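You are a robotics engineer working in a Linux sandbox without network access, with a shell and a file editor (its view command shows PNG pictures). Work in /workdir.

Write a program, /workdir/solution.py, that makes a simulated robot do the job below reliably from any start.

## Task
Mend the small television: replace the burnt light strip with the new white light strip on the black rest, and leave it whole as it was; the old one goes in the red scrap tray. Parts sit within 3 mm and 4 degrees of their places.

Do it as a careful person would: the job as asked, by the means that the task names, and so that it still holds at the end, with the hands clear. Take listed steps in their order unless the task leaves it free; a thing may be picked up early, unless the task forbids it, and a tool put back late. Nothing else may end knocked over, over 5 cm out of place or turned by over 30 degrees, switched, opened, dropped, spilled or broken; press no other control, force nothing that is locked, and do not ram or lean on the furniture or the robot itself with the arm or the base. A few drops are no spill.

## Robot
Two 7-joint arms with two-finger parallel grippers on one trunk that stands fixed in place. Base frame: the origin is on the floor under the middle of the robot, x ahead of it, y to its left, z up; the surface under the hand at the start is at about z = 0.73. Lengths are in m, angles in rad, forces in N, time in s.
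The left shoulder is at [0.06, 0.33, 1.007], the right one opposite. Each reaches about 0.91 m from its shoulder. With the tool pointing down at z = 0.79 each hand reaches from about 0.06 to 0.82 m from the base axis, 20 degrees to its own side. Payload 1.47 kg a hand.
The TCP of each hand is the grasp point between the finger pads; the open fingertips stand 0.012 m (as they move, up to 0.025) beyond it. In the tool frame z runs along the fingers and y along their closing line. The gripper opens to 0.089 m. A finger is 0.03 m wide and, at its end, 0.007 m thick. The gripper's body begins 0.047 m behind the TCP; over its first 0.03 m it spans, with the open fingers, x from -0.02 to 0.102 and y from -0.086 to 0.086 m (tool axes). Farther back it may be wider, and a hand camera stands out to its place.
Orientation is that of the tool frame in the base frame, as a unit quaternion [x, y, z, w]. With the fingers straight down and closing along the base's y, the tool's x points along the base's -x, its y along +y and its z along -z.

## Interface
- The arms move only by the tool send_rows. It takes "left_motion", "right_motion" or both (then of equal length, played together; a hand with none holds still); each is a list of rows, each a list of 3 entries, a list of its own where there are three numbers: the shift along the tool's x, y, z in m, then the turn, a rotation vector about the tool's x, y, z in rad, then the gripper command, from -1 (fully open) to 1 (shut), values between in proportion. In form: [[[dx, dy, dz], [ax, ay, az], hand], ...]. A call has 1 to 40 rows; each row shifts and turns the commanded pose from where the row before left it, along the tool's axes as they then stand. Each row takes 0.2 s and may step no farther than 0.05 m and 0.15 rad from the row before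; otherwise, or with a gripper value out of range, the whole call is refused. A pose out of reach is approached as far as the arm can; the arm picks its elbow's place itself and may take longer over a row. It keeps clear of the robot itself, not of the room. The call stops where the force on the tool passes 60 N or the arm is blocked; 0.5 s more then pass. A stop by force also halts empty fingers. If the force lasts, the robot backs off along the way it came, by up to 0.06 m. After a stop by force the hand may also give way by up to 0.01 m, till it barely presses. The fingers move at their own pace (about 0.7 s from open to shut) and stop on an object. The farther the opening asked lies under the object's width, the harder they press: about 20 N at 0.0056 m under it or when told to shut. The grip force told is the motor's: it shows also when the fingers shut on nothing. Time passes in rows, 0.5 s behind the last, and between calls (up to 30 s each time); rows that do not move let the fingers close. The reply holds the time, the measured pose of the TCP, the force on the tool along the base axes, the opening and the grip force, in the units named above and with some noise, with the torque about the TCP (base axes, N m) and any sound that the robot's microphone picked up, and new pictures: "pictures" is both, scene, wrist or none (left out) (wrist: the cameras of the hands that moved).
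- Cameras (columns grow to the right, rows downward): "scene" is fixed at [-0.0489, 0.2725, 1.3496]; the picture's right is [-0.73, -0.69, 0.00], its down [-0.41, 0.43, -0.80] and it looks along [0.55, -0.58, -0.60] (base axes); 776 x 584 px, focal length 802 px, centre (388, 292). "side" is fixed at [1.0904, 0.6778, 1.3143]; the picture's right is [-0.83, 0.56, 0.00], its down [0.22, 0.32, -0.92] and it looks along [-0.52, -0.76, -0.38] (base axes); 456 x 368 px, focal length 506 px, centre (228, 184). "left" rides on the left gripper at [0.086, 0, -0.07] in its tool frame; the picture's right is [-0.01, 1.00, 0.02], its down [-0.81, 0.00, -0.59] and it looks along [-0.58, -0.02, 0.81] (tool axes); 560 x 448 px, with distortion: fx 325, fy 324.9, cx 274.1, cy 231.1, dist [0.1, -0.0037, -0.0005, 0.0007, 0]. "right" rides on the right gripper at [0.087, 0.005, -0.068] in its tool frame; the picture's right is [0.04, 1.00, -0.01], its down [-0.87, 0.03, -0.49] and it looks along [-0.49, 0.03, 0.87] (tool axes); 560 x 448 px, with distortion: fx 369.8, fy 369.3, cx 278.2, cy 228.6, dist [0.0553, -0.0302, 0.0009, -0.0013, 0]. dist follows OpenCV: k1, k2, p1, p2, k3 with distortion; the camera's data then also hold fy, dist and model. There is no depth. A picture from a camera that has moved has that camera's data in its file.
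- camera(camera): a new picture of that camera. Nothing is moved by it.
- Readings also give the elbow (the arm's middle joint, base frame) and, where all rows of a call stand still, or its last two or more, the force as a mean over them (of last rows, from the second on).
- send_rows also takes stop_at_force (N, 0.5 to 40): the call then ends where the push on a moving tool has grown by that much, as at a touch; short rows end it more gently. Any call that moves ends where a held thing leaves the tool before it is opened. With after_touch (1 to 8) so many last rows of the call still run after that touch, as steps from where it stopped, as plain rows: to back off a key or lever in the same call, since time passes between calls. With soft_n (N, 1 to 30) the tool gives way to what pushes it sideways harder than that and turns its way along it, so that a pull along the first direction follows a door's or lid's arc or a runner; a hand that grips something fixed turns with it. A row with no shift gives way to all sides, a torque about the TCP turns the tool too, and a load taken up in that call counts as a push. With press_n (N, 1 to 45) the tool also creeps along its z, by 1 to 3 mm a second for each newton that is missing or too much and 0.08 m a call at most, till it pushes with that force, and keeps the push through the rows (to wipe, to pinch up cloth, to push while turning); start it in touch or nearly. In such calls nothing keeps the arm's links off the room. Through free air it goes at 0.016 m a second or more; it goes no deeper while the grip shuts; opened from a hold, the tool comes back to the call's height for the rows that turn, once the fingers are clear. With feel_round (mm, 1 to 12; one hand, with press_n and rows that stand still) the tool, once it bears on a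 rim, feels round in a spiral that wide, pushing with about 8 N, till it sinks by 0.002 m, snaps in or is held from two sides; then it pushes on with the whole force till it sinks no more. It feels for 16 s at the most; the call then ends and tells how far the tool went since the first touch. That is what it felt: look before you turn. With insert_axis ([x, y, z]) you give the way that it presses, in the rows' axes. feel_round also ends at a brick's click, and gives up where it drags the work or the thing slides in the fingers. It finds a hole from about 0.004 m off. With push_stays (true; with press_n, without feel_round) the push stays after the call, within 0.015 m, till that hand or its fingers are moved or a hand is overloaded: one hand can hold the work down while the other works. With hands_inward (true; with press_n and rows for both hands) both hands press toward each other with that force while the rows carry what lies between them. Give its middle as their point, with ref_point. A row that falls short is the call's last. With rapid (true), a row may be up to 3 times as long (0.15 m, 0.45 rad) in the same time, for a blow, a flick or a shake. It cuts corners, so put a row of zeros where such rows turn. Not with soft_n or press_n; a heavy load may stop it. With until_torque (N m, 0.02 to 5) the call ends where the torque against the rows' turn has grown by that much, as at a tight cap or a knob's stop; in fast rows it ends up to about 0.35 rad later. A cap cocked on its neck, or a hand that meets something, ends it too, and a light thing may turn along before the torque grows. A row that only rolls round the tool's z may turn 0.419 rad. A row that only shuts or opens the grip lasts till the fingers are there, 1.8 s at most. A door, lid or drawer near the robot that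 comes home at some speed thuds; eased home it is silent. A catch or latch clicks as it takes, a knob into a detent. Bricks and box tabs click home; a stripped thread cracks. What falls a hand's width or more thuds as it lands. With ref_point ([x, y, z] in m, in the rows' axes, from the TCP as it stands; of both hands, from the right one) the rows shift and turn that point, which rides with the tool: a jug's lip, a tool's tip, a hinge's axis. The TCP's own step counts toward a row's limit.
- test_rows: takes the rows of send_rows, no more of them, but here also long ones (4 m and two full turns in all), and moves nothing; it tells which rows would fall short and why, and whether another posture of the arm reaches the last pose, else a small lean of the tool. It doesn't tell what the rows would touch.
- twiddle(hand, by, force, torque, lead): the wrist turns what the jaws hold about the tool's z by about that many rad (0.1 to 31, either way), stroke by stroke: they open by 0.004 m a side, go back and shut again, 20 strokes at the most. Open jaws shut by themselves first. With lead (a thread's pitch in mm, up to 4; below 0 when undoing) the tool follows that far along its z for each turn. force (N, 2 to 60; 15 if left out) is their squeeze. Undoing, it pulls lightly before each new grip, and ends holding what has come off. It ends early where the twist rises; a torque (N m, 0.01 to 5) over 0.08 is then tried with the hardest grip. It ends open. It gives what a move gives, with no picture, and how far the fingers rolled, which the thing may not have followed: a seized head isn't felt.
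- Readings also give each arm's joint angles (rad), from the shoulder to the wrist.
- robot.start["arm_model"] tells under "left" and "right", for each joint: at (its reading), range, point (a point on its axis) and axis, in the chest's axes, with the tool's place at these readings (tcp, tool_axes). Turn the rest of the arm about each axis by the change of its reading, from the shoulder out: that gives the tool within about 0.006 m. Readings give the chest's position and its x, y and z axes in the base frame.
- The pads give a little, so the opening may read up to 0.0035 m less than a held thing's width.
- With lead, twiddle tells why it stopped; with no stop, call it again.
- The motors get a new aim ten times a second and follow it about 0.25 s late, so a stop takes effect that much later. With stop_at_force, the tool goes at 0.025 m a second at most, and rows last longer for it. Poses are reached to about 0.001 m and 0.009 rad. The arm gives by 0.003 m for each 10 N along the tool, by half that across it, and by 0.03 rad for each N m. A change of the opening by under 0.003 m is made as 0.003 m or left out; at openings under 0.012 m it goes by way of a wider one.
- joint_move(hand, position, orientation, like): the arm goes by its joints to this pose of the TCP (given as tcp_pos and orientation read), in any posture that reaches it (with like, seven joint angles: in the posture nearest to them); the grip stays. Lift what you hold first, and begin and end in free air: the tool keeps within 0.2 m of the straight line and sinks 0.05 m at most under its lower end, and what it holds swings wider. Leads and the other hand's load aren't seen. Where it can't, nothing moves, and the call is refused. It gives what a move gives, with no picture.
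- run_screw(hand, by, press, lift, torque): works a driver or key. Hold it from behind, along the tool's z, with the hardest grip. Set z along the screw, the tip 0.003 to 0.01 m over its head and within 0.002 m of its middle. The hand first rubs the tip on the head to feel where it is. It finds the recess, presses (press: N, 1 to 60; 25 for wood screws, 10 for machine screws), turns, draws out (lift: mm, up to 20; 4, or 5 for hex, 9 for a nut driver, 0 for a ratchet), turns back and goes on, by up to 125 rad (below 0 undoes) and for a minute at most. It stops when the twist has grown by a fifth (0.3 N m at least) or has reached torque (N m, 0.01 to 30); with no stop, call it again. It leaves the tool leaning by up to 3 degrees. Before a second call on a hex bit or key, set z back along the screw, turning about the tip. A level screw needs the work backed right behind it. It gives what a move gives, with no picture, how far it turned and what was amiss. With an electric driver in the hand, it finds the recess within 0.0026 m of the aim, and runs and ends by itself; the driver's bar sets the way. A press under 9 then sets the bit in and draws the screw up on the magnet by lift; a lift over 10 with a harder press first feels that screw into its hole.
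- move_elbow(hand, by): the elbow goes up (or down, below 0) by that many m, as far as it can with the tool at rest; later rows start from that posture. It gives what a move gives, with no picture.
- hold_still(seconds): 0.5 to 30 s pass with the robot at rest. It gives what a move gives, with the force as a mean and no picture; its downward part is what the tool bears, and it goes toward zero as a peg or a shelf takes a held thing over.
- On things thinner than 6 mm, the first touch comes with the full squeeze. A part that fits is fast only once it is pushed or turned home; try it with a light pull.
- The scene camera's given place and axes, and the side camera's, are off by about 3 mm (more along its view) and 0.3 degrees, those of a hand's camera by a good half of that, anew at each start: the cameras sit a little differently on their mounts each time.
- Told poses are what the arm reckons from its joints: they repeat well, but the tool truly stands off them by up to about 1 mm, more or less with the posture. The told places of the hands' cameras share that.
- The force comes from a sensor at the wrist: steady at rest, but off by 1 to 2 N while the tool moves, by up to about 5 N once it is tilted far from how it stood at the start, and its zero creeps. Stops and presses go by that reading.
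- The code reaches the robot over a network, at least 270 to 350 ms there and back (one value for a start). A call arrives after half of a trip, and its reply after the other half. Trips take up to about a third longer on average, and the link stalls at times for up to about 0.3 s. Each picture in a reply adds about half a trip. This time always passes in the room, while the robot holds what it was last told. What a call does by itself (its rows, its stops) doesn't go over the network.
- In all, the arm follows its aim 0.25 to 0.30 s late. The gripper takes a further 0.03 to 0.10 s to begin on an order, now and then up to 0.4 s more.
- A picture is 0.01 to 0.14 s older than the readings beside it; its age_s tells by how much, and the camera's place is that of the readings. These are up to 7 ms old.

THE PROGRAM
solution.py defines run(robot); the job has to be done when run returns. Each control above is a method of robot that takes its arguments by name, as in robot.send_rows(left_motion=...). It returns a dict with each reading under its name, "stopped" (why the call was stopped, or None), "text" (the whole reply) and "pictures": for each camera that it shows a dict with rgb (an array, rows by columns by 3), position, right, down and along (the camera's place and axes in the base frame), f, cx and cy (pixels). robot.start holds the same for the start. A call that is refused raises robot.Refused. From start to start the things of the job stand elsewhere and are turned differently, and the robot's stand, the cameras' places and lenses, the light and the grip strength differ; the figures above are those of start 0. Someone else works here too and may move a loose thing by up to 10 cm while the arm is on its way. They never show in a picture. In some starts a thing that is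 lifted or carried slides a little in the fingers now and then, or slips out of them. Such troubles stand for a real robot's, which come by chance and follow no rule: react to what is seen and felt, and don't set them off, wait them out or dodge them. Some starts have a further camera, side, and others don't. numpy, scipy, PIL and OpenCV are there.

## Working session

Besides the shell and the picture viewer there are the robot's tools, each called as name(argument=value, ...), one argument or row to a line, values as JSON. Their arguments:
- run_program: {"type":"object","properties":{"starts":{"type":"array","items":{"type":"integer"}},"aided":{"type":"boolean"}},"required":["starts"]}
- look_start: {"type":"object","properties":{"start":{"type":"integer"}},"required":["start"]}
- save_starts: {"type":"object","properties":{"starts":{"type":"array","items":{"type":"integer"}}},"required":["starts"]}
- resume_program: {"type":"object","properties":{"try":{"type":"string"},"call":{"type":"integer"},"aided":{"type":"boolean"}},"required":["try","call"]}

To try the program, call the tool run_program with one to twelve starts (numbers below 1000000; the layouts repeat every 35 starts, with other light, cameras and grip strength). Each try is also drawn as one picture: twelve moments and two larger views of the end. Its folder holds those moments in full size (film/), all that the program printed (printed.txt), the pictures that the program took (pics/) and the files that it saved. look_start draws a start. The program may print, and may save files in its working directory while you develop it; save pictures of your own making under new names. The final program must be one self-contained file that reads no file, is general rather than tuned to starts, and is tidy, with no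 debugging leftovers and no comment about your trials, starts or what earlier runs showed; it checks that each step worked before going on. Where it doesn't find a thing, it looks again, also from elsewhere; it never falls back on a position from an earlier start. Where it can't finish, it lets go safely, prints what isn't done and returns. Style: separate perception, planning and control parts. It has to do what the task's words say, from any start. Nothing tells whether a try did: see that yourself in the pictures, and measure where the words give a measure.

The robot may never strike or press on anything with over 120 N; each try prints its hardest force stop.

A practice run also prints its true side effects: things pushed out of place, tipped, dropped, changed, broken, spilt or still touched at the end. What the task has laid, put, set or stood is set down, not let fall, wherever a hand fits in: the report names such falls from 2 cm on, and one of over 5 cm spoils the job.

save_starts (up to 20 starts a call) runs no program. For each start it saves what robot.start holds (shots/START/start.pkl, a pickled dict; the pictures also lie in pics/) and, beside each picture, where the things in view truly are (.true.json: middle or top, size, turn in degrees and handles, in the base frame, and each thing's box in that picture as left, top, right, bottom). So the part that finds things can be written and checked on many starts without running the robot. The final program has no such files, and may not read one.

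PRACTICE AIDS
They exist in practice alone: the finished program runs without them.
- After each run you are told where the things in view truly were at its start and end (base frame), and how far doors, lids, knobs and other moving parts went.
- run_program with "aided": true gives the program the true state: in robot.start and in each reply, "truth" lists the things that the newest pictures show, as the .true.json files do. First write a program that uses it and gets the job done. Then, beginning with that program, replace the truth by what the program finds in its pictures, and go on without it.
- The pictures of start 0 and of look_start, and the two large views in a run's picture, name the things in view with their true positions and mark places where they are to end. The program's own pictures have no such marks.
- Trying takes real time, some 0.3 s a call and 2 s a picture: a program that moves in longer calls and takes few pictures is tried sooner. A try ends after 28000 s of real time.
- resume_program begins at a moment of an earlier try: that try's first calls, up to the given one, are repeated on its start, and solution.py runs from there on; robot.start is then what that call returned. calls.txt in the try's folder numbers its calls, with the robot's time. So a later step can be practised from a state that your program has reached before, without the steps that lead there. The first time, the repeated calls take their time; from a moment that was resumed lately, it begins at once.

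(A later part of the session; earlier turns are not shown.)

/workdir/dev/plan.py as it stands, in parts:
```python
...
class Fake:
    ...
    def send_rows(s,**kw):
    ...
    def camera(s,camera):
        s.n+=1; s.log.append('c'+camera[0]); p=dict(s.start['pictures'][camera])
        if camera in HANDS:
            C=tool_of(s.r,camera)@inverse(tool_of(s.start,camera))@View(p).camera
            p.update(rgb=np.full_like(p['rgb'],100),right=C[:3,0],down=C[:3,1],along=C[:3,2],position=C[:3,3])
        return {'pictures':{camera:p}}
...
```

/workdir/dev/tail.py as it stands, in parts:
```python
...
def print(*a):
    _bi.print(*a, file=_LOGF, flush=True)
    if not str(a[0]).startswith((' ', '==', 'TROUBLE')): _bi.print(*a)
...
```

```bash
cd /workdir && cat src/35_finding.py; sed -n '/^class Post/,/^class Tray/p' src/30_parts.py; cat build.py; cat dev/env.py
```

```text
# --- Finding a part: a coarse search over a plane, then a fit of its edges in the pictures. ---

# What a fit may change: shifts along and turns about the part's axes, and its size.
LEVEL_AT_HEIGHT = np.array([1, 1, 0, 0, 0, 8, 0])
LEVEL = np.array([1, 1, 1, 0, 0, 8, 0])
ANY_PLACE = np.array([1, 1, 1, 0, 0, 0, 0])
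ANY_POSE = np.array([1, 1, 1, 8, 8, 8, 0])
ANY_SIZE = np.array([0, 0, 0, 0, 0, 0, 8])


@dataclass
class Sighting:
    pose: np.ndarray
    growth: float    # size relative to the model
    support: int     # edge points that the pictures confirm
    share: float     # ... as a share of those in view, along or across the part, whichever is less
    whole: bool      # whether edges both along and across the part were in view


def fit(part, views, guess, freedom, slack=0.005):
    """Refine a pose that is at most about `slack` off."""
    pose, total = guess, np.zeros(7)
    for fraction in (1, 0.7, 0.45, 0.25, 0.1, 0):
        matches, reaches = [], []
        for view in views:
            pixels_per_metre = view.focal[0] / np.linalg.norm(view.eye - pose[:3, 3])
            reaches.append(np.clip(round(fraction * slack * pixels_per_metre), 3, 30))
            edges = part.edges(apply(np.linalg.inv(pose), view.eye))
            matches.append(match_edges(view, edges, pose, part.channel, reaches[-1]))
        if sum(len(m.pixels) for m in matches) < 10:
            return Sighting(guess, 1.0, 0, 0.0, False)
        step, errors = robust_solve(lambda values: pixel_errors(matches, pose @ nudge(values)),
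                                    freedom * slack / 2, -total, max(reaches) / 2.5)
        pose, total = pose @ nudge(step), total + step
    confirmed = sum((m.edges for m in matches), NO_EDGES)[np.abs(errors) < max(1.2, part.edge_tolerance * pixels_per_metre)]
    found, expected = (np.bincount(np.abs(edges.tangents[:, 1]) > 0.5, minlength=2)
                       for edges in (confirmed, sum((m.expected for m in matches), NO_EDGES)))
    growth, in_view = np.linalg.norm(pose[:3, 0]), expected >= 5
    return Sighting(pose_of(pose[:3, :3] / growth, pose[:3, 3]), growth, found.sum(),
                    np.min(found[in_view] / expected[in_view], initial=1.0), in_view.all())


def slope_field(part, views, grid, plane):
    """Directions in which the part's channel rises on a plane, as complex numbers of at most unit size."""
    field, count = 0j, 0.0
    for view in views:
        pixels = grid.pixels(view, plane)
        image = cv2.GaussianBlur(sample(view.channel(part.search_channel()), pixels), (0, 0), 0.9)
        seen = cv2.erode(view.shows(pixels).astype(np.uint8), np.ones((5, 5)))
        along_x, along_y = np.gradient(image)
        slope = along_x + 1j * along_y
        field, count = field + seen * slope / (np.abs(slope) + 0.04), count + seen
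    return (field / np.sqrt(np.maximum(count, 1))).astype(np.complex64)


def search(part, views, plane, radius, count):
    """The likeliest poses, with scores, within `radius` of a plane's origin."""
    grid = TopView((0, 0), radius + np.linalg.norm(part.half) + 0.005, part.search_cell)
    size = (fft.next_fast_len(len(grid.xs)),) * 2
    spectrum = fft.fft2(slope_field(part, views, grid, plane), size)
    near = np.hypot(grid.xs[:, None], grid.ys) <= radius
    edges, peaks = part.edges(), []
    for yaw in np.radians(np.arange(-90, 90, 1.5)):
        turned, pattern = edges.moved(turn(Z, yaw)), np.zeros(size, np.complex64)
        cells = np.rint(turned.points[:, :2] / grid.cell).astype(int)
        np.add.at(pattern, tuple(cells.T), turned.uphill[:, 0] + 1j * turned.uphill[:, 1])
        scores = fft.ifft2(spectrum * np.conj(fft.fft2(pattern))).real[:len(near), :len(near)] * near
        for _ in range(3):    # a row of pads and lenses also matches a step farther along
            i, j = np.unravel_index(scores.argmax(), scores.shape)
            peaks.append((scores[i, j] / len(cells), plane @ level((grid.xs[i], grid.ys[j], 0), yaw)))
            scores[max(0, i - 4):i + 5, max(0, j - 4):j + 5] = 0
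    distinct = []
    for score, pose in sorted(peaks, key=lambda peak: -peak[0]):
        gaps = (difference(pose, other) for _, other in distinct)
        if len(distinct) < count and all(distance > 0.008 or angle > 0.1 for distance, angle in gaps):
            distinct.append((score, pose))
    return distinct


def best_sighting(part, views, guesses, freedom, slack=0.005, leniency=0.0, partly=False):
    """The best supported fit that looks like the part, or None. With `partly`, its ends may be out of view."""
    def merit(sighting):
        return sighting.support * sighting.share * (sighting.whole or partly)

    sightings = [fit(part, views, guess, freedom, slack) for guess in guesses]
    if sightings and max(sightings, key=merit).share < 0.95:    # a fit may have caught on a neighbouring edge
        guess = guesses[np.argmax([merit(sighting) for sighting in sightings])]
        sightings += [fit(part, views, guess @ shift(*0.7 * slack * way), freedom, 0.55 * slack) for way in (0 * X, X, -X, Y, -Y)]
    return max((s for s in sightings if merit(s) and s.share >= part.least_share - leniency and s.support >= part.least_support
                and part.plausible(views, s.pose)), key=merit, default=None)


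def hunt(part, views, guesses, freedom, leniency=0.0):
    """The best sighting from rough guesses: each fit is begun again from its result, and from nearer and farther."""
    for slack, allowance in ((0.008, 1.0), (0.008, 1.0), (0.006, leniency)):
        sighting = best_sighting(part, views, guesses, freedom, slack, allowance)
        if sighting is None:
            break
        sight = freedom[2] * unit(sighting.pose[:3, 3] - views[0].eye)
        guesses = [shift(*farther * sight) @ sighting.pose for farther in (0, 0.012, -0.012)]
    return sighting


def spot_screen(view, plane, radius):
    """The screen as it would be if it lay in `plane`, whatever its size; None if the view doesn't show it."""
    peaks = []
    for scale in (0.88, 0.92, 0.96, 1.0, 1.04, 1.08, 1.12):
        part = screen_part(scale)
        part.search_cell = 0.005
        peaks += [(score, pose, part) for score, pose in search(part, [view], plane, radius, count=1)]
    _, guess, part = max(peaks, key=lambda peak: peak[0])
    sighting = best_sighting(part, [view], [guess], LEVEL_AT_HEIGHT + ANY_SIZE, 0.008, leniency=0.15)
    if sighting:
        sighting.growth *= part.scale
    return sighting


def triangulate(views, points):
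    """Where two views' lines of sight through a point each meet, and how many times as far off as the first point that is."""
    first, second = (point - view.eye for point, view in zip(points, views))
    stretch = np.linalg.lstsq(np.column_stack([first, -second]), views[1].eye - views[0].eye, rcond=None)[0][0]
    return views[0].eye + stretch * first, stretch


def measure_screen(views, near):
    """The screen's pose and size, from where the lines of sight of two views to its middle meet."""
    sightings = [spot_screen(view, near, 0.15) for view in views]
    if not all(sightings):
        return None
    middle, stretch = triangulate(views, [s.pose[:3, 3] for s in sightings])
    scale = sightings[0].growth * stretch
    sighting = best_sighting(screen_part(scale), views, [pose_of(sightings[0].pose[:3, :3], middle)], LEVEL + ANY_SIZE)
    if sighting:
        sighting.growth *= scale
    return sighting


def blue_spots(view, case, height):
    """Where, at this height, the blue things inside the case would stand."""
    floor = apply(case.pose, box_corners(*grown(case.box()[:2], -0.006), (-case.depth, -0.008)))
    inside = np.zeros_like(view.open_area)
    cv2.fillConvexPoly(inside, cv2.convexHull(np.rint(view.project(floor)).astype(np.int32)), 1)
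    inside = (inside & view.open_area) > 0
    if not inside.any():
        return []
    blueness = cv2.blur(view.channel(BLUENESS), (3, 3))
    blue = inside & (blueness > np.median(blueness[inside]) + 0.2)
    _, _, stats, middles = cv2.connectedComponentsWithStats(blue.astype(np.uint8))
    return [view.on_plane(middle, height) for middle, stat in zip(middles[1:], stats[1:]) if stat[-1] > 80]


def measure_post(post, views, spots):
    """The pose of a post that may have toppled, from where each of two views shows its middle. It leans toward its own x."""
    middle, _ = triangulate(views, spots)
    attitudes = [(yaw_of(post.pose), 0.0), *itertools.product(YAWS, np.radians([30, 50, 70, 90]))]
    poses = [level(middle, yaw) @ turn(Y, tilt) @ shift(*-post.middle) for yaw, tilt in attitudes]
    return max(poses, key=lambda pose: 0.1 * (tilt_of(pose) < 0.1) + sum(
        fit(post, [view], pose, ANY_PLACE, 0.003).share for view in views))


class Bench:
    """What is known of the work place: the table's height, the bare parts of its mat, and the parts."""

    def __init__(self, screen_pose, scale):
        self.screen, self.diffuser, self.case = screen_part(scale), diffuser_part(scale), Case(scale)
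        self.old_strip, self.new_strip, self.tray = Strip(scale, True), Strip(scale, False), Tray(scale)
        self.posts = {(side, end): Post(scale) for side in (-1, 1) for end in (-1, 1)}
        self.screen.pose = screen_pose
        self.case.pose = self.first_place = raised(screen_pose, -self.screen.seat_height)
        self.in_set = [self.case, self.screen]    # the parts that move when the case moves
        self.table = self.case.pose[2, 3] + self.case.bottom
        self.grid = TopView(screen_pose[:2, 3], 0.7, 0.005)
        self.bare_mat = self.bare = None

    def placed_parts(self):
        parts = (self.screen, self.diffuser, self.case, self.case.strip, self.old_strip, self.new_strip, self.tray,
                 *self.posts.values())
        return [part for part in parts if part.pose is not None]

    def note(self, part, pose):
        """Record where a part was seen. The case, or a panel on it, also tells where the rest of the set is."""
        if part in self.in_set and isinstance(part, Hollow):
            change = self.on_table(part, pose) @ inverse(self.on_table(part, part.pose))
            change = raised(change, pose[2, 3] - part.pose[2, 3] if part is self.case else 0.0)
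            for other in self.in_set:
                other.pose = change @ other.pose
        part.pose = pose

    def put_in_set(self, part, place):
        part.pose = self.case.pose @ place
        if part not in self.in_set:
            self.in_set.append(part)

    def take_from_set(self, part):
        if part in self.in_set:
            self.in_set.remove(part)

    def on_table(self, part, pose):
        return level((*pose[:2, 3], self.table - part.bottom), yaw_of(pose))

    def fallen(self, part, pose):
        """Where a part that has left the fingers at this pose is likely to lie."""
        if part in self.in_set:
            return part.pose
        floors = [self.table]
        for other in (self.case, self.screen, self.diffuser, self.tray):
            if other is not part and other.pose is not None and other.covers(pose[:3, 3]):
                floors.append(other.pose[2, 3] - (0.0 if isinstance(part, Panel) else other.depth))
        return level((*pose[:2, 3], min(pose[2, 3], max(floors) - part.bottom)), yaw_of(pose))

    def guesses(self, part, views, near, radius):
        """Rough poses of what looks like the part, within a radius and at the heights where it may lie."""
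        if isinstance(part, Post):
            floor = self.case.pose[2, 3] - self.case.depth
            others = [post.pose[:2, 3] for post in self.posts.values() if post is not part]
            spots = [spot for spot in blue_spots(views[0], self.case, floor + part.middle[2]) if cdist([spot[:2]], others).min() > 0.01]
            return [level(spot - part.middle, yaw_of(near)) for spot in spots if np.linalg.norm(spot - near[:3, 3]) < radius]
        planes = self.planes(part, near, radius)
        peaks = [peak for plane in planes for peak in search(part, views, plane, radius, max(3, 9 // len(planes)))]
        return [pose for _, pose in sorted(peaks, key=lambda peak: -peak[0])
                if not (part is self.new_strip and self.case.holds_strip_at(pose))][:12]

    def planes(self, part, near, radius):
        """A loose part may lie on the table, on other parts or propped up on them; a wide search takes coarser steps."""
        heights, tilts = [near[2, 3]], [0 * X]
        if isinstance(part, (Panel, Strip)):
            levels = self.table - part.bottom + np.arange(0.003, 0.06, 0.013 if radius < 0.15 else 0.026)
            heights += [height for height in levels if abs(height - near[2, 3]) > 0.006]
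            if 0.05 < radius < 0.15:
                tilts += [0.18 * X, -0.18 * X] + [0.25 * Y, -0.25 * Y] * isinstance(part, Panel)
        return [level((*near[:2, 3], height), yaw_of(near)) @ turn(tilt) for height in heights for tilt in tilts]

    def map_mat(self, views):
        """Mark where the views show the blue mat that lies round the set, and the bare wood just beside it."""
        places = np.stack(np.meshgrid(self.grid.xs, self.grid.ys, [0.0], indexing="ij"), -1)[:, :, 0]
        from_set = (np.abs(apply(inverse(self.case.pose), places)[..., :2]) - self.case.half).max(-1)
        labels = cv2.connectedComponents(self.same_colour(views, (from_set > 0.02) & (from_set < 0.2), blue=True))[1]
        self.bare_mat = np.isin(labels, labels[(from_set < 0.15) & (labels > 0)])
        from_mat = self.grid.inset(~self.bare_mat)
        wood = self.same_colour(views, (from_mat > 0.04) & (from_mat < 0.11), blue=False) & (from_mat < 0.07)
        self.bare = cv2.morphologyEx(wood | self.bare_mat, cv2.MORPH_CLOSE, np.ones((3, 3)))

    def same_colour(self, views, region, blue):
        """The cells that some view shows in the usual bluish, or else reddish, colour of a region."""
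        alike = np.zeros(region.shape, np.uint8)
        for view in views:
            pixels = self.grid.pixels(view, shift(z=self.table))
            colours = np.log(sample(cv2.blur(view.rgb, (3, 3)), pixels) + 6)
            hue, lightness, seen = colours[..., :0:-1] - colours[..., :1], colours.mean(-1), view.shows(pixels)
            samples = seen & region & (hue[..., 0] > 0.15 if blue else hue[..., 0] < -0.25)
            if samples.sum() > 200:
                usual = np.median(hue[samples], 0)
                seen &= lightness > np.median(lightness[samples]) - 0.55
                alike |= seen & (np.linalg.norm(hue - usual, axis=-1) < 0.05 + (0.3 if blue else 0.2) * abs(usual[0]))
        return cv2.morphologyEx(cv2.morphologyEx(alike, cv2.MORPH_CLOSE, np.ones((2, 2))), cv2.MORPH_OPEN, np.ones((5, 5)))
class Post(Part):
    """A support post, a cylinder with a pointed top; the origin is in the middle of its foot."""
    channel = BLUENESS
    least_support = 16

    def __init__(self, scale):
        super().__init__("post", scale, (0.007, 0.007), (0.0, 0.0184))
        self.grip_width, self.middle = scale * 0.014, scale * 0.007 * Z
        rings = ((0.007, 0.0), (0.007, 0.013), (0.001, 0.0184))
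        self.skin = scale * np.vstack([circle(height * Z, radius, 36).points for radius, height in rings])

    def edges(self, eye=None):
        middle = self.skin.mean(0)
        sight, *across = np.linalg.svd([middle - eye])[2]
        rays = self.skin - eye
        flat = 1000 * (rays @ np.transpose(across)) / (rays @ sight)[:, None]
        corners = self.skin[cv2.convexHull(flat.astype(np.float32), returnPoints=False).ravel()]
        following = np.roll(corners, 1, 0)
        points = (corners + following) / 2
        return Edges(points, unit(following - corners), unit(middle - points))


class Case(Hollow):
    """The open case, with a seat for a strip on either side (-1, 1) and a pin at either end of each."""
    search_cell = 0.002
    least_support, least_share = 20, 0.65
    edge_tolerance = 0.0011    # the strips have play on their pins

    def __init__(self, scale):
        super().__init__("case", scale, (0.080, 0.129), height=0.038, rim=0.004, depth=0.026)
        self.strip = Strip(scale, burnt=False)    # the sound one
        self.filled_seats = (-1, 1)
        self.pin_height = scale * 0.007    # above a seated strip

    def seat(self, side):
        return shift(side * 0.038 * self.scale, 0, -self.strip.bottom - self.depth)

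    def pin(self, side, end):
        """Where a post's foot is when the post is home."""
        return self.seat(side) @ shift(y=end * 0.045 * self.scale)

    def lane(self, end):
        """Where a loose post can stand between the strips."""
        return shift(0, end * 0.08 * self.scale, -self.depth)

    def holds_strip_at(self, pose):
        """Whether a strip at this pose would lie along one of those that the case holds."""
        across = apply(inverse(self.pose) @ pose, (0.05 * Y, -0.05 * Y))[:, 0]
        return self.covers(pose[:3, 3]) and any(np.allclose(across, self.seat(side)[0, 3], atol=0.01)
                                                for side in self.filled_seats)

    def edges(self, eye=None):
        found = sum((self.strip.pads().moved(self.seat(side)) for side in self.filled_seats), NO_EDGES)
        for (inner, outward), (outer, _) in zip(rectangle(self.half - self.rim, True, 0.008), rectangle(self.half, True, 0.008)):
            lining_shows = eye is None or wall_angle(inner, -outward, 1.0, eye)[0] > 0
            found += inner.moved(shift(z=-0.0022 * self.scale)) if lining_shows else outer
        return found

    def plausible(self, views, pose):
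        return not self.filled_seats or any(self.strip.plausible(views, pose @ self.seat(side))
                                            for side in self.filled_seats)


class Tray(Hollow):
"""build.py [final] | [resume RUN STEP [CALL]] [stop STEP] [extra FILE]"""
import sys,glob,re
a=sys.argv[1:]
s='\n\n\n'.join(open(f).read().strip('\n') for f in sorted(glob.glob('/workdir/src/*.py')))+'\n'
if 'final' not in a:
    res=None
    if 'resume' in a:
        i=a.index('resume'); run,step=a[i+1],int(a[i+2])
        call=int(a[i+3]) if len(a)>i+3 and a[i+3].isdigit() else min(int(re.findall(r'_(\d+)\.pkl',f)[0]) for f in glob.glob(f'/workdir/runs/{run}/state{step}_*.pkl'))
        res=(run,step,call); print(res)
    if 'extra' in a: s+=open(a[a.index('extra')+1]).read()
    s+=f"\nDROPS,NDROPS={(eval(a[a.index('drops')+1]),int(a[a.index('drops')+2])) if 'drops' in a else (None,0)}"
    s+=f"\nRESUME={res}\nSTOP={int(a[a.index('stop')+1]) if 'stop' in a else None}\n"+open('/workdir/dev/tail.py').read()
open('/workdir/solution.py','w').write(s)
import glob as _g,sys,pickle,time
for _f in sorted(_g.glob('/workdir/src/[1-9]*.py')): exec(compile(open(_f).read(),_f,'exec'))
sys.path.insert(0,'/workdir/dev')
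import shots
np.set_printoptions(suppress=True,precision=4,linewidth=170)
def tool_of(d,h): return pose_of(Rotation.from_quat(d[h+'_orientation']).as_matrix(),d[h+'_tcp_pos'])
_M={}
def mount(s,h):
    if (s,h) not in _M:
        d=shots.start(s); _M[s,h]=measure_mount_error([d['pictures'][h]],[tool_of(d,h)])[0]
    return _M[s,h]
def oldview(f,h='right',s=0):
    d=pickle.load(open('/workdir/runs/'+f+'.pkl','rb'))
    return View(d['pic'],tool_of(d['read'],h),d['read'][h+'_gripper_width'],mount(s,h))
def draw(v,part,pose,name,k=2):
    im=cv2.resize(v.rgb.astype(np.uint8)[:,:,::-1],None,fx=k,fy=k,interpolation=cv2.INTER_CUBIC)
    e=part.edges(apply(np.linalg.inv(pose),v.eye))
    for p in v.project(apply(pose,e.points)): cv2.circle(im,tuple(np.rint((p+0.5)*k-0.5).astype(int).tolist()),1,(0,0,255),-1)
    cv2.imwrite(name,im)
def rep(tag,s): print(tag,s.pose[:3,3],np.degrees([yaw_of(s.pose),s.pose[2,0],s.pose[2,1]]).round(2),round(s.growth,4),s.support,round(s.share,2))
class _U(pickle.Unpickler):
    def persistent_load(s,k): return None if k=='robot' else globals()[k]
def _setstate(s,d): s.__dict__.update(d); s.rgb=s.rgb.astype(np.float32)
View.__setstate__=_setstate
def load(f): return _U(open(_g.glob('/workdir/runs/'+f+'*.pkl')[0],'rb')).load()
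TRUE={'screen':'silver-framed screen','diffuser':'white diffuser panel','case':'small television case','burnt strip':'burnt light strip','new strip':'white light strip','post':'blue support post','scrap tray':'red scrap tray'}
def part_in(d,name,k=0): return [p for p in d['parts'] if p.name==name][k]
def true_pose(d,part):
    ts=[t for t in d['truth'] if t['name']==TRUE[part.name]]
    if not ts: return None
    t=min(ts,key=lambda t:np.linalg.norm(part.pose[:3,3]-t['centre']))
    return facing(level((*t['centre'][:2],t['centre'][2]-(part.top+part.bottom)/2),np.radians(t['yaw']+90)),part.pose)
def mont(ims,out,cols=3):
    while len(ims)%cols: ims.append(np.zeros_like(ims[0]))
    cv2.imwrite(out,np.vstack([np.hstack(ims[i:i+cols]) for i in range(0,len(ims),cols)]))
def pic(v,part=None,pose=None,k=1):
    im=cv2.resize(v.rgb.astype(np.uint8)[:,:,::-1],None,fx=k,fy=k,interpolation=cv2.INTER_CUBIC)
    if part is not None and pose is not None:
        e=part.edges(apply(np.linalg.inv(pose),v.eye))
        for p in v.project(apply(pose,e.points)): cv2.circle(im,tuple(np.rint((p+0.5)*k-0.5).astype(int).tolist()),1,(0,255,0),-1)
    return im
def picview(f,s,h=None,opening=0.0149):
    import json
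    p=json.load(open('/workdir/runs/'+f+'.json')); p['rgb']=cv2.imread('/workdir/runs/'+f+'.png')[:,:,::-1]
    if h is None: return View(p)
    d=shots.start(s); m=inverse(tool_of(d,h))@View(d['pictures'][h]).camera
    return View(p,View(p).camera@inverse(m),opening,mount(s,h))
def masked(v,part=None,pose=None):
    im=pic(v,part,pose); im[v.open_area==0]=im[v.open_area==0]*np.array([0.6,0.6,1.0]); return im
```

```bash
cd /workdir && grep -n -B25 -A12 "post is nowhere" runs/067_start780/log.txt | cut -c1-220 | head -70; python - <<'E'
from PIL import Image, ImageDraw
import glob,os
fs=sorted(glob.glob('runs/067_start780/pics/*.png'))
print([os.path.basename(f) for f in fs])
fs=[f for f in fs if 170<=int(os.path.basename(f)[:3])<=260][:18]
M=Image.new('RGB',(336*6,269*3))
for i,f in enumerate(fs):
    im=Image.open(f).convert('RGB').resize((336,269)); ImageDraw.Draw(im).text((5,5),f.split('/')[-1],fill=(255,255,0))
    M.paste(im,(336*(i%6),269*(i//6)))
M.save('/tmp/p780.png')
M=Image.new('RGB',(1500,1000))
for i,n in enumerate(['123','126','129','131','136','143']):
    M.paste(Image.open(f'runs/068_start789/pics/{n}_left.png').convert('RGB').crop((200,240,360,400)).resize((500,500),Image.BICUBIC),(500*(i%3),500*(i//3)))
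M.save('/tmp/z789.png')
E
```

```text
205-  141 look right
206-     saw case [ 0.6562 -0.0467  0.7624] [-2.1  0.  -0. ] size 1.0403 n57 1.00 moved [-0.   0.1  0.1] ERR [0.2 2.3 0.7] -0.1
207-     saw new strip [ 0.696  -0.0481  0.7514] [-2.1  0.5  0.1] size 1.0403 n68 0.88 moved [-0.1  0.2 -0.5] ERR [-0.   1.9  1.4] -0.1
208-  142 send_ r1 t312 p[0.6965, -0.0484, 0.7762] F[0.4, 0.3, -0.4] w0.0156 q3=-0.09 q7=2.00 
209-  143 look right
210-     saw case [ 0.656  -0.047   0.7622] [-2.2  0.  -0. ] size 1.0403 n53 1.00 moved [-0.1 -0.3 -0.3] ERR [0.  2.  0.4] -0.2
211-     saw new strip [ 0.6958 -0.0483  0.7492] [-2.1  0.3 -0.3] size 1.0403 n70 0.91 moved [0.1 0.  0.6] ERR [-0.2  1.7  1.2] -0.1
212-  144 send_ r1 t314 p[0.697, -0.0489, 0.7744] F[0.6, 0.6, -0.4] w0.0156 q3=-0.09 q7=1.99 
213-  145 send_ r11 t317 p[0.6968, -0.0486, 0.7644] F[0.4, 0.5, 0.3] w0.0156 q3=-0.09 q7=1.99 ['touch']
214-     short new strip 0.2
215-  146 send_ r2 t318 p[0.6969, -0.0486, 0.7643] F[0.46, 0.46, -0.05] w0.0304 q3=-0.09 q7=1.99 
216-  147 send_ r3 t320 p[0.6963, -0.049, 0.8237] F[-0.1, 0.8, -0.7] w0.0304 q3=-0.09 q7=1.99 
217-  148 look right
218-     saw case [ 0.6561 -0.0472  0.7625] [-2.2  0.  -0. ] size 1.0403 n92 1.00 moved [ 0.1 -0.2  0.3] ERR [0.1 1.8 0.7] -0.2
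219-     saw new strip [ 0.6964 -0.0483  0.737 ] [-2.1 -0.  -0. ] size 1.0403 n70 0.88 moved [ 0.7  0.2 -0.4] ERR [-0.6  1.7  0.9] -0.1
220-== step 9 press on the first post: call 148 t320 cpu 26
221-  149 send_ r3 t322 p[0.6613, 0.0332, 0.8274] F[0.4, 0.6, 0.0] w0.0304 q3=-0.03 q7=2.05 
222-  150 look right
223-     saw case [ 0.6558 -0.047   0.7626] [-2.1  0.  -0. ] size 1.0403 n98 0.97 moved [-0.3  0.2  0.1] ERR [-0.2  2.   0.9] -0.1
224-     MISSED post [0.6608 0.0364 0.7353] [-2.3  0.   0. ] size 1.0403 n20 0.43 moved [-0.1  0.7 -0. ] ERR [-0.2  2.4  0.8] -0.3
225-     MISSED post [0.6611 0.0437 0.7356] [-2.3 -0.  -0. ] size 1.0403 n19 0.50 moved [ 0. -0.  0.] ERR [0.1 9.7 1.2] -0.3
226-  151 send_ r2 t325 p[0.661, 0.0327, 0.8682] F[0.4, 0.3, -0.4] w0.0304 q3=-0.03 q7=2.06 
227-  152 joint r t328 p[0.5876, -0.0296, 1.0723] F[0.4, 0.0, -0.1] w0.0304 q3=0.04 q7=0.67 
228-  153 look right
229-     saw case [ 0.6558 -0.0487  0.7638] [-2.1  0.  -0. ] size 1.0403 n181 0.76 moved [ 0.  -1.7  1.2] ERR [-0.2  0.3  2.1] -0.1
230:TROUBLE press on the first post -> the post is nowhere to be seen
231:Couldn't press on the first post: the post is nowhere to be seen.
232-  154 send_ l9 t332 p[0.3592, 0.3556, 1.0623] F[0.2, 0.4, -0.3] w0.0283 q3=-0.01 q7=1.58 
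233-  155 joint r t334 p[0.3584, -0.3044, 1.0621] F[0.4, 0.7, 0.0] w0.0304 q3=0.00 q7=-0.00 
234-== step 9 press on the first post: call 155 t334 cpu 27
235-  156 joint l t338 p[0.6609, 0.039, 0.8696] F[0.2, 0.0, -0.3] w0.0283 q3=0.01 q7=1.87 
236-  157 send_ l2 t340 p[0.6608, 0.0396, 0.8267] F[0.2, 0.0, -0.4] w0.0283 q3=0.01 q7=1.86 
237-  158 look left
238-     saw case [ 0.6565 -0.0488  0.7613] [-2.2  0.  -0. ] size 1.0403 n87 1.00 moved [ 0.6 -0.1 -2.5] ERR [ 0.5  0.2 -0.4] -0.2
239-     saw post [0.6617 0.0348 0.7353] [-2.3  0.  -0. ] size 1.0403 n38 1.00 moved [ 0.9 -0.9 -0. ] ERR [0.7 0.8 0.8] -0.3
240-  159 send_ l2 t342 p[0.6621, 0.0372, 0.7853] F[0.0, 0.3, -0.1] w0.0283 q3=0.01 q7=1.85 
241-  160 send_ l13 t345 p[0.6621, 0.0375, 0.7661] F[0.0, 0.3, -0.2] w0.0283 q3=0.01 q7=1.85 
242-  161 send_ l2 t348 p[0.6621, 0.0375, 0.7662] F[0.03, 0.31, -0.11] w0.0144 q3=0.01 q7=1.85 
243-  162 send_ l6 t350 p[0.6986, -0.0016, 0.7804] F[0.3, 0.2, -0.4] w0.0144 q3=0.00 q7=1.91 
['000_left.png', '000_right.png', '000_scene.png', '000_side.png', '003_left.png', '005_left.png', '006_scene.png', '014_right.png', '050_left.png', '076_left.png', '079_left.png', '083_left.png', '096_left.png', '099_left.png', '103_left.png', '115_left.png', '116_left.png', '120_right.png', '132_right.png', '134_right.png', '135_right.png', '139_right.png', '142_right.png', '148_right.png', '154_right.png', '156_right.png', '158_right.png', '160_left.png', '166_right.png', '172_right.png', '174_right.png', '176_right.png', '181_right.png', '183_right.png', '187_right.png', '192_left.png', '208_right.png', '222_right.png', '223_left.png', '230_right.png', '237_left.png', '244_right.png', '245_left.png', '252_right.png', '254_right.png', '256_right.png', '261_right.png', '264_right.png', '269_right.png',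 '271_right.png', '276_right.png', '278_right.png', '283_right.png', '286_right.png', '291_right.png', '293_right.png', '298_right.png', '300_right.png', '305_right.png', '307_right.png', '313_right.png', '315_right.png', '320_right.png', '322_right.png', '338_right.png', '339_left.png', '345_right.png', '347_right.png', '349_right.png', '354_right.png', '356_right.png', '361_right.png', '363_right.png', '369_right.png', '371_right.png', '376_right.png', '378_right.png', '383_right.png', '385_right.png', '390_right.png', '397_right.png', '399_left.png', '401_left.png', '404_left.png', '411_right.png', '413_right.png', '415_right.png', '420_right.png', '423_left.png']
```

View /tmp/p780.png

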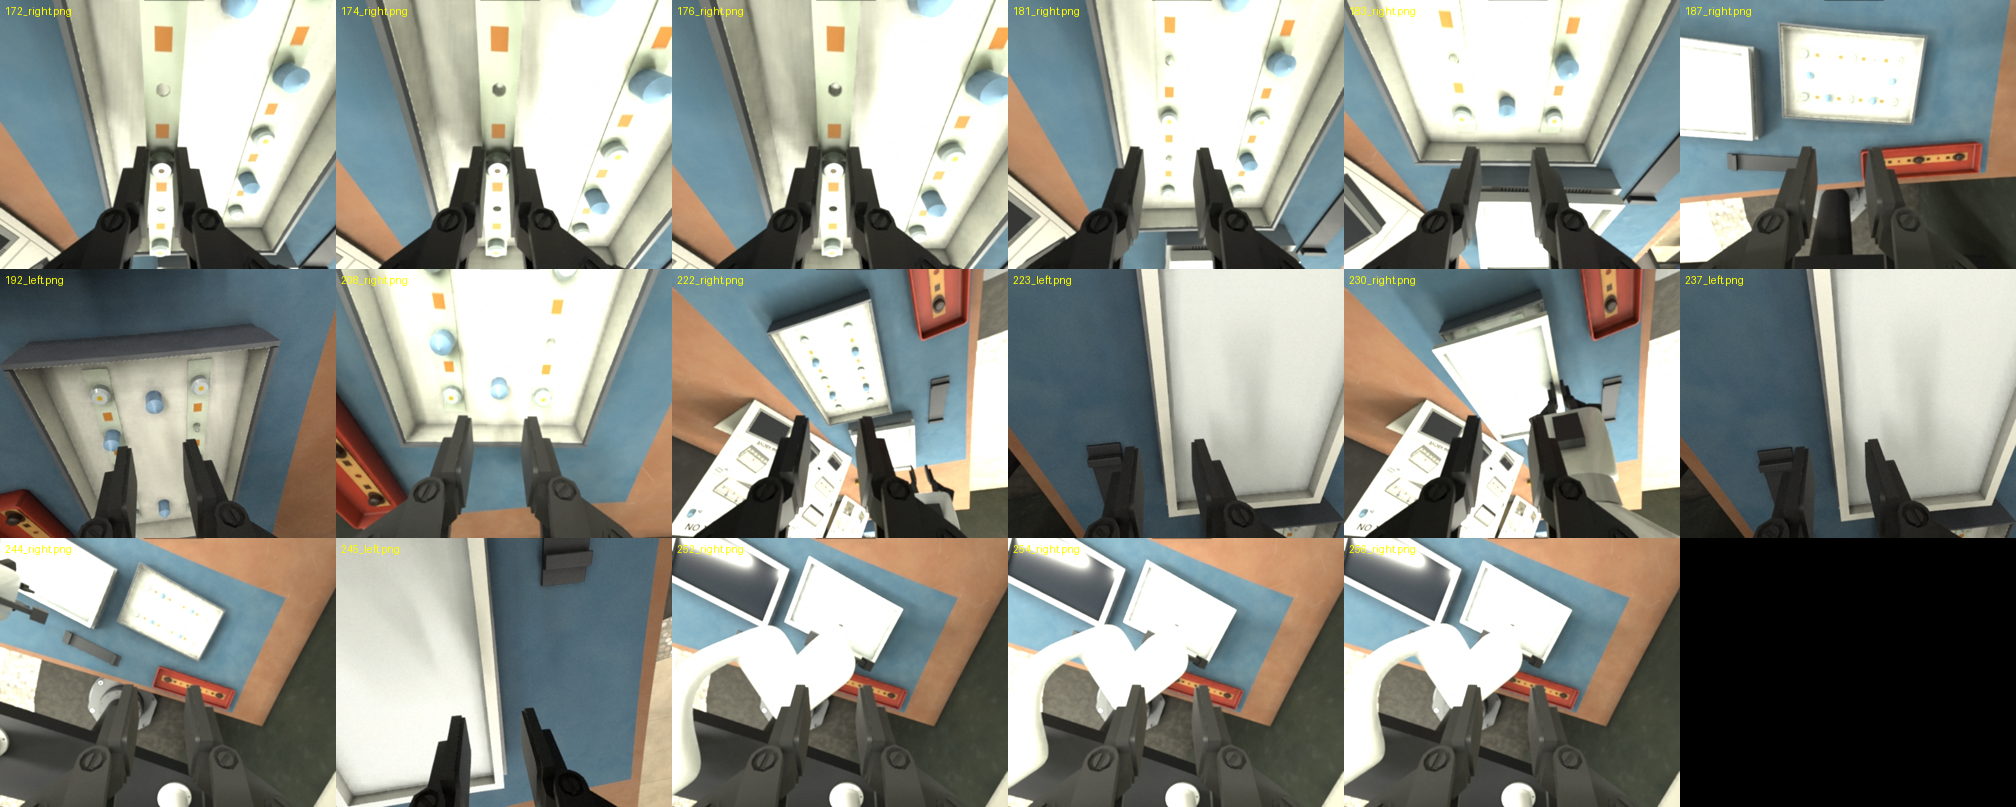

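View /tmp/z789.png

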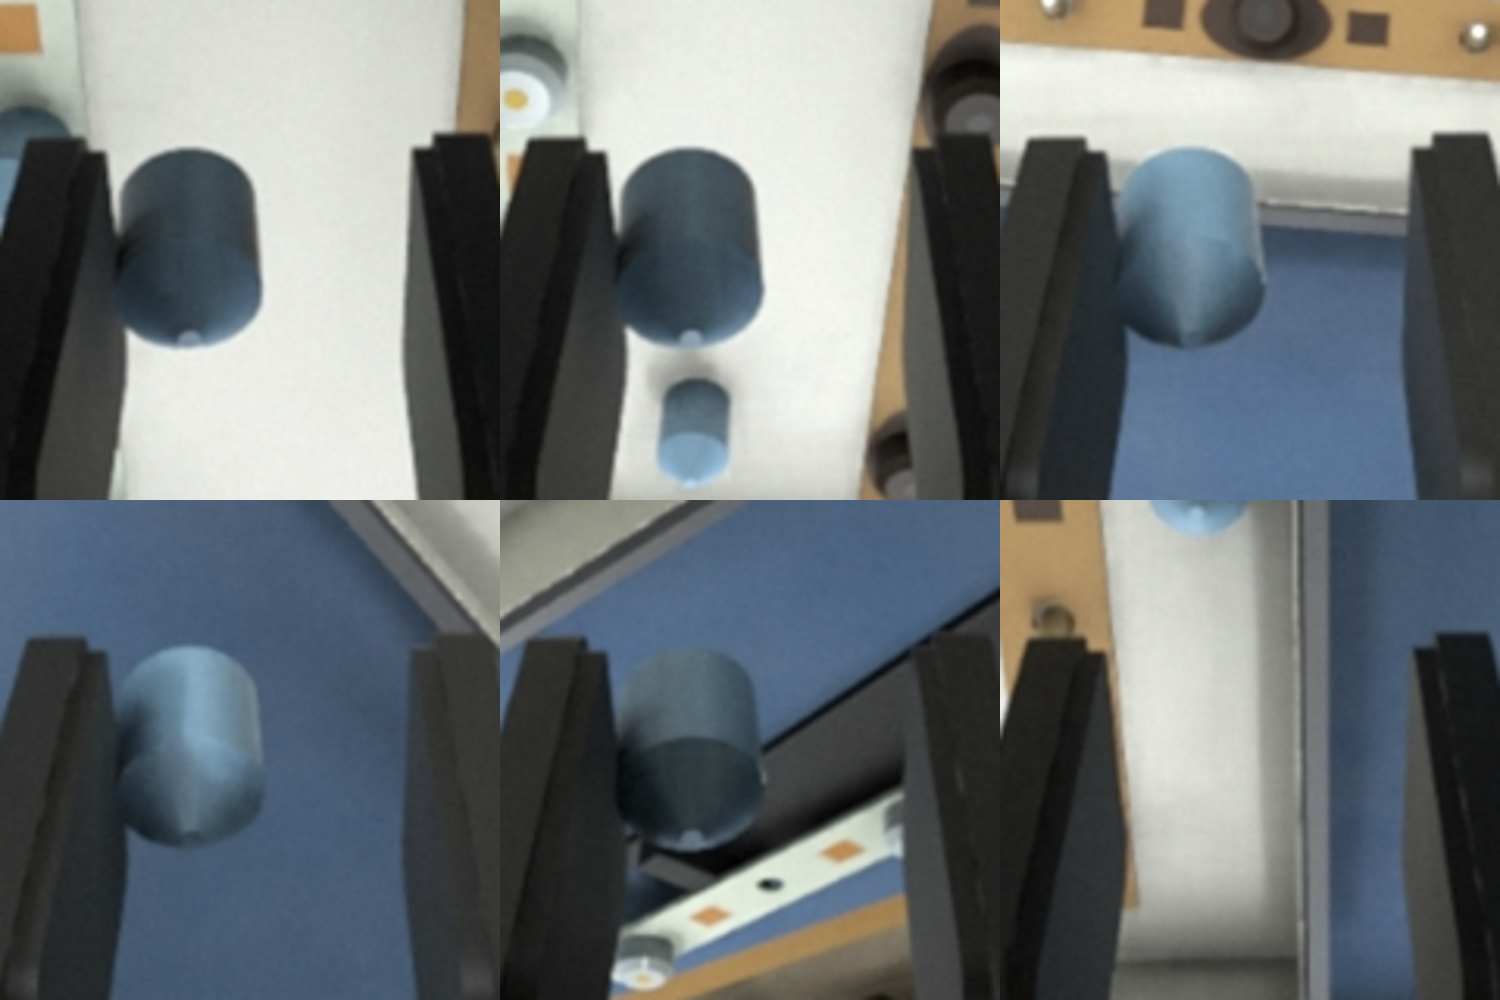

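```bash
cd /workdir && python - <<'E'
from PIL import Image, ImageDraw
import glob,os
M=Image.new('RGB',(280*6,224*2))
for r,d in enumerate(['041_start43','042_start38']):
    fs=sorted(glob.glob(f'runs/{d}/pics/*.png'))
    print(len(fs))
    fs=fs[-12::2]
    for i,f in enumerate(fs):
        im=Image.open(f).convert('RGB').resize((280,224)); ImageDraw.Draw(im).text((5,5),f.split('/')[-1],fill=(255,255,0))
        M.paste(im,(280*i,224*r))
M.save('/tmp/old.png')
E
cat dev/sub.py; cat dev/tail.py; grep -n "HOVER =\|def open_width" -A2 src/*.py
```

```text
64
31
def sub(f,a,b):
    f='/workdir/'+f
    s=open(f).read(); assert s.count(a)==1,(f,a,s.count(a)); open(f,'w').write(s.replace(a,b))

G='src/10_geometry.py'; V='src/20_view.py'; T='src/30_parts.py'; F='src/35_finding.py'; P='src/40_planning.py'; C='src/50_control.py'; S='src/60_skills.py'; J='src/70_job.py'
def cut(f,a,b,new):
    s=open('/workdir/'+f).read(); i=s.index(a); j=s.index(b,i) if b else len(s); open('/workdir/'+f,'w').write(s[:i]+new+s[j:])


# ----------------------------------------------------------------- development only
import pickle as _pk, time as _time, traceback as _tb
np.set_printoptions(suppress=True, precision=4, linewidth=200)
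import builtins as _bi
_LOGF = open('log.txt', 'w')
def print(*a):
    _bi.print(*a, file=_LOGF, flush=True)
    if not str(a[0]).startswith((' ', '==', 'TROUBLE')): _bi.print(*a)
class _Log:
    def __init__(s, robot, n=0):
        s._r = robot; s.start = robot.start; s.Refused = robot.Refused; s.n = n; s.truth = []; s.t = 0
    def __getattr__(s, name):
        f = getattr(s._r, name)
        def call(**kw):
            try: rep = f(**kw)
            except s.Refused as e:
                print('   REFUSED', name, e); raise
            s.n += 1
            if rep.get('truth') and name == 'camera': s.truth = rep['truth']
            if name != 'camera':
                h = kw.get('hand') or ('left' if 'left_motion' in kw else 'right'); s.t = rep['time_s']
                extra = [l[:150] for l in rep['text'].split('\n') if not l.startswith(('left_', 'right_', 'chest', 'time_s', 'stops so far')) and 'joints allow' not in l]
                extra = [('touch' if 'changed by as much' in l else l) for l in extra]
                print('  %d %s %s%s t%.0f p%s F%s w%.4f q3=%.2f q7=%.2f %s' % (s.n, name[:5], h[0], len(kw.get(h + '_motion', [])) or '', rep['time_s'], rep[h + '_tcp_pos'],
                      rep.get(h + '_mean force', rep[h + '_ft_force']), rep[h + '_gripper_width'], rep[h + '_joint angles'][2], rep[h + '_joint angles'][6], extra or ''), *([rep[h + '_ft_torque']] if _STEP == 2 else []))
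                if 'left_motion' in kw and 'right_motion' in kw: print('          r p%s F%s w%.4f' % (rep['right_tcp_pos'], rep.get('right_mean force', rep['right_ft_force']), rep['right_gripper_width']))
            return rep
        return call
class _P(_pk.Pickler):
    def persistent_id(s, o):
        if isinstance(o, _Log): return 'robot'
        if isinstance(o, type) and globals().get(o.__name__) is o and o.__module__ == __name__: return o.__name__
class _U(_pk.Unpickler):
    def persistent_load(s, k): return _L if k == 'robot' else globals()[k]
View.__getstate__ = lambda s: {**s.__dict__, 'rgb': s.rgb.astype(np.uint8), '_channels': {}}
def _setstate(s, d): s.__dict__.update(d); s.rgb = s.rgb.astype(np.float32)
View.__setstate__ = _setstate
def _dump(o, name):
    with open(name, 'wb') as f: _P(f).dump(o)
_look = Worker.look
def _look2(s, camera):
    v = _look(s, camera); v.n = _L.n; print('  %d look %s' % (_L.n, camera))
    b = s.bench
    _dump(dict(view=v, truth=_L.truth, parts=b.placed_parts() if b else []), 'v%03d.pkl' % _L.n); return v
Worker.look = _look2
_TRUE = {'screen': 'silver-framed screen', 'diffuser': 'white diffuser panel', 'case': 'small television case', 'burnt strip': 'burnt light strip',
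         'new strip': 'white light strip', 'post': 'blue support post', 'scrap tray': 'red scrap tray'}
_best = best_sighting
def best_sighting(part, views, guesses, freedom, slack=0.005, leniency=0.0, partly=False):
    s = _best(part, views, guesses, freedom, slack, leniency, partly); ok = s is not None
    if ok and leniency == 1.0: return s
    if not ok and guesses: s = max((fit(part, views, g, freedom, slack) for g in guesses), key=lambda s: s.support * s.share)
    if s:
        mid = apply(s.pose, (0, 0, (part.top + part.bottom) / 2)); err = ''
        ts = [t for t in _L.truth if t['name'] == _TRUE[part.name]]
        if ts:
            t = min(ts, key=lambda t: np.linalg.norm(mid - t['centre']))
            err = 'ERR %s %.1f' % (((mid - t['centre']) * 1000).round(1), (np.degrees(yaw_of(s.pose)) - t['yaw']) % 180 - 90)
        print('     %s %s %s %s size %.4f n%d %.2f moved %s %s' % ('saw' if ok else 'MISSED', part.name, s.pose[:3, 3], np.degrees([yaw_of(s.pose), s.pose[2, 0], s.pose[2, 1]]).round(1),
              s.growth * part.scale, s.support, s.share, ((s.pose[:3, 3] - guesses[0][:3, 3]) * 1000).round(1), err))
    return s if ok else None
_lower = Worker.lower
def _lower2(s, goal):
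    name = s.hold.part.name; r = _lower(s, goal); print('     short %s %.1f' % (name, 1000 * r)); return r
Worker.lower = _lower2
if DROPS:
    _move_held = Worker.move_held
    _rng = None; _plan = None; _cnt = {}
    def _move_held2(s, *poses, step=0.025):
        global _rng, _plan
        if _rng is None:
            _rng = np.random.default_rng(int(abs(s.bench.table) * 1e7))
            _plan = [DROPS[i] for i in _rng.permutation(len(DROPS))[:NDROPS]]; print('DROPS', _plan)
        hand, part, grip = vars(s.hold).values()
        if len(poses) > 2 and _STEP in _plan:
            _plan.remove(_STEP)
            k = int(_rng.integers(2, len(poses) + 1)); print('DROP', part.name, k, len(poses))
            s.make_way(OTHER[hand], s.planner.carry_room(hand, part, grip, list(poses)))
            s.bench.take_from_set(part)
            s.hands.move(hand, *(p @ grip for p in poses[:k]), step=step)
            if isinstance(part, Post):
                tip = raised(poses[k - 1], 0.018) @ grip; tip = turn_about(poses[k - 1][:3, 3] + 0.025 * Z, tip[:3, 1], 0.85 - np.arcsin(tip[2, 0])) @ tip
                if s.planner.posture(hand, tip) is not None and s.planner.has_room(tip, 0.03, 0.002, [part]) and gap_between(s.planner.bodies_at(hand, [tip], 0.03), s.planner.body(OTHER[hand])) > 0.01:
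                    s.hands.move(hand, raised(poses[k - 1], 0.018) @ grip, tip); poses = [tip @ inverse(grip)] * (k + 1); print('DROP tilted')
            s.hands.asked_openings[hand] = open_width(part)
            s.hands.move(hand, *[poses[min(k, len(poses) - 1)] @ grip] * 3, step=step)
            s.hands.readings[hand + '_gripper_width'] = 0.0
            s.check_hold()
        _move_held(s, *poses, step=step)
    Worker.move_held = _move_held2
_run, _steps, _Repair = run, Repair.steps, Repair
def run(robot):
    global _L
    _L = _Log(robot, RESUME[2] if RESUME else 0)
    def steps(s):
        def wrap(i, name, step):
            def go():
                global _STEP; _STEP = i
                print('== step %d %s: call %d t%.0f cpu %.0f' % (i, name, _L.n, _L.t, _time.process_time()))
                if i: _dump(s, 'state%d_%d.pkl' % (i, _L.n))
                if i == STOP: raise SystemExit
                try: step()
                except Trouble as e:
                    print('TROUBLE', name, '->', e); raise
            return name, go
        return [wrap(i, *x) for i, x in enumerate(_steps(s))][RESUME[1] if RESUME else 0:]
    Repair.steps = steps
    if RESUME:
        old = _U(open('/workdir/runs/%s/state%d_%d.pkl' % RESUME, 'rb')).load()
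        Repair.__init__ = lambda s, robot: s.__dict__.update(old.__dict__)
    try: _run(_L)
    except SystemExit: pass
    print('END call %d t%.0f cpu %.0f' % (_L.n, _L.t, _time.process_time()))
src/40_planning.py:8:HOVER = 0.06             # of a hand above its grip, for a last look
src/40_planning.py-9-WRIST = -0.247 * Z       # in the tool frame
src/40_planning.py-10-ARM_GAP = 0.015          # between the balls that cover the two arms
--
src/40_planning.py:121:def open_width(part):
src/40_planning.py-122-    """How far the fingers open to go round a part."""
src/40_planning.py-123-    return round(part.grip_width + (0.022 if isinstance(part, Panel) else 0.014), 3)
```

View /tmp/old.png

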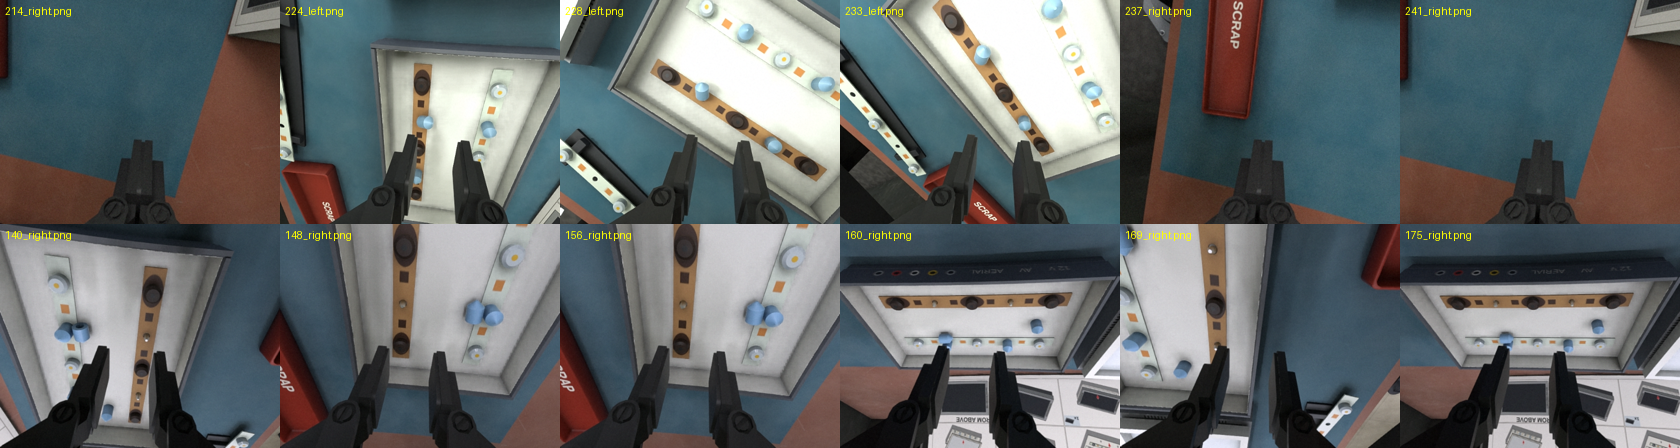

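```bash
cd /workdir && grep camera runs/068_start789/calls.txt | sed -n 13,16p; cat > solution.py <<'E'
import numpy as np
from scipy.spatial.transform import Rotation
def run(robot):
    r=robot.start
    R=Rotation.from_quat(r['left_orientation']).as_matrix()
    up=R.T@np.array([0,0,1.]); op=1-2*0.028/0.0889
    def go(dz,n,g,**k):
        r=robot.send_rows(left_motion=[[(up*dz/n).tolist(),[0,0,0],g]]*n,**k)
        print(dz,g,r['time_s'],r['left_tcp_pos'],r['left_gripper_width'],r['stopped'],r.get('heard'))
        print('   ',[l for l in r['text'].split('\n') if not l.startswith(('left_','right_','chest','time_s'))])
    print(r['left_tcp_pos'],r['left_gripper_width'],[l for l in r['text'].split('\n') if not l.startswith(('left_','right_','chest','time_s'))])
    robot.camera(camera='left')
    go(0,2,1); robot.camera(camera='left')
    go(-0.048,4,1); go(-0.018,12,1,stop_at_force=4)
    go(0,2,op); go(0.06,3,op); robot.camera(camera='left')
E
```

```text
86 194.7 s camera
88 197.0 s camera
98 219.1 s camera
100 221.5 s camera
```

resume_program(
  try="068_start789",
  call=97,
)

```text
start 789: the program ran to its end; ended at 229 s after 8 calls; force stops 0; side effects: none; picture: runs/070_start789/film.png
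truly, at the start (base frame, m): small television case middle [0.678, 0.132, 0.759], turned -72.0 degrees; white light strip middle [0.464, 0.151, 0.756], turned 112.0 degrees; silver-framed screen middle [0.678, 0.132, 0.787], turned -72.0 degrees; scrap top [0.566, -0.189, 0.743], turned -83.0 degrees; black rest middle [0.48, 0.151, 0.745], turned -64.0 degrees; red scrap tray middle [0.566, -0.189, 0.751], turned -83.0 degrees
truly, at the end (base frame, m): small television case middle [0.679, 0.133, 0.759], turned -72.0 degrees; white light strip middle [0.716, 0.144, 0.756], turned -73.0 degrees; white light strip middle [0.464, 0.151, 0.756], turned 112.0 degrees; white diffuser panel middle [0.564, 0.42, 0.778], turned -73.0 degrees; silver-framed screen middle [0.564, 0.414, 0.754], turned -72.0 degrees; blue support post middle [0.702, 0.188, 0.763], turned -72.0 degrees; blue support post middle [0.73, 0.101, 0.763], turned -72.0 degrees; blue support post middle [0.661, 0.212, 0.761], turned -72.0 degrees; blue support post middle [0.707, 0.056, 0.761], turned -105.0 degrees; burnt light strip middle [0.642, 0.121, 0.756], turned -73.0 degrees; scrap top [0.566, -0.189, 0.743], turned -83.0 degrees; red scrap tray middle [0.566, -0.189, 0.751], turned -83.0 degrees; backlight leaflet middle [0.913, 0.218, 0.863], turned -68.0 degrees; black rest middle [0.48, 0.151, 0.745], turned -64.0 degrees
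[0.7031, 0.0551, 0.8413] 0.0286 ["left joints allow a turn about the tool's z of: [2.443, -4.189]"]
0 1 220.8 [0.703, 0.0552, 0.8425] 0.0143 None None
    ["left joints allow a turn about the tool's z of: [2.443, -4.189]"]
-0.048 1 223.4 [0.7034, 0.0554, 0.7947] 0.0 stopped in row 4 (left hand): the held thing left the tool; the commanded pose is now the measured one None
    ["left joints allow a turn about the tool's z of: [2.443, -4.189]", 'stopped in row 4 (left hand): the held thing left the tool; the commanded pose is now the measured one']
-0.018 1 224.9 [0.7037, 0.0554, 0.7947] 0.0 stopped in row 3 (left hand): the force on the tool changed by as much as was asked; the commanded pose now lies on the row's line, as far along as the tool got None
    ["left joints allow a turn about the tool's z of: [2.443, -4.189]", "stopped in row 3 (left hand): the force on the tool changed by as much as was asked; the commanded pose now lies on the row's line, as far along as the tool got"]
0 0.3700787401574803 226.6 [0.7031, 0.0556, 0.7946] 0.0279 None None
    ["left joints allow a turn about the tool's z of: [2.443, -4.189]"]
0.06 0.3700787401574803 228.1 [0.7029, 0.0554, 0.8541] 0.0279 None None
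    ["left joints allow a turn about the tool's z of: [2.443, -4.189]"]
```

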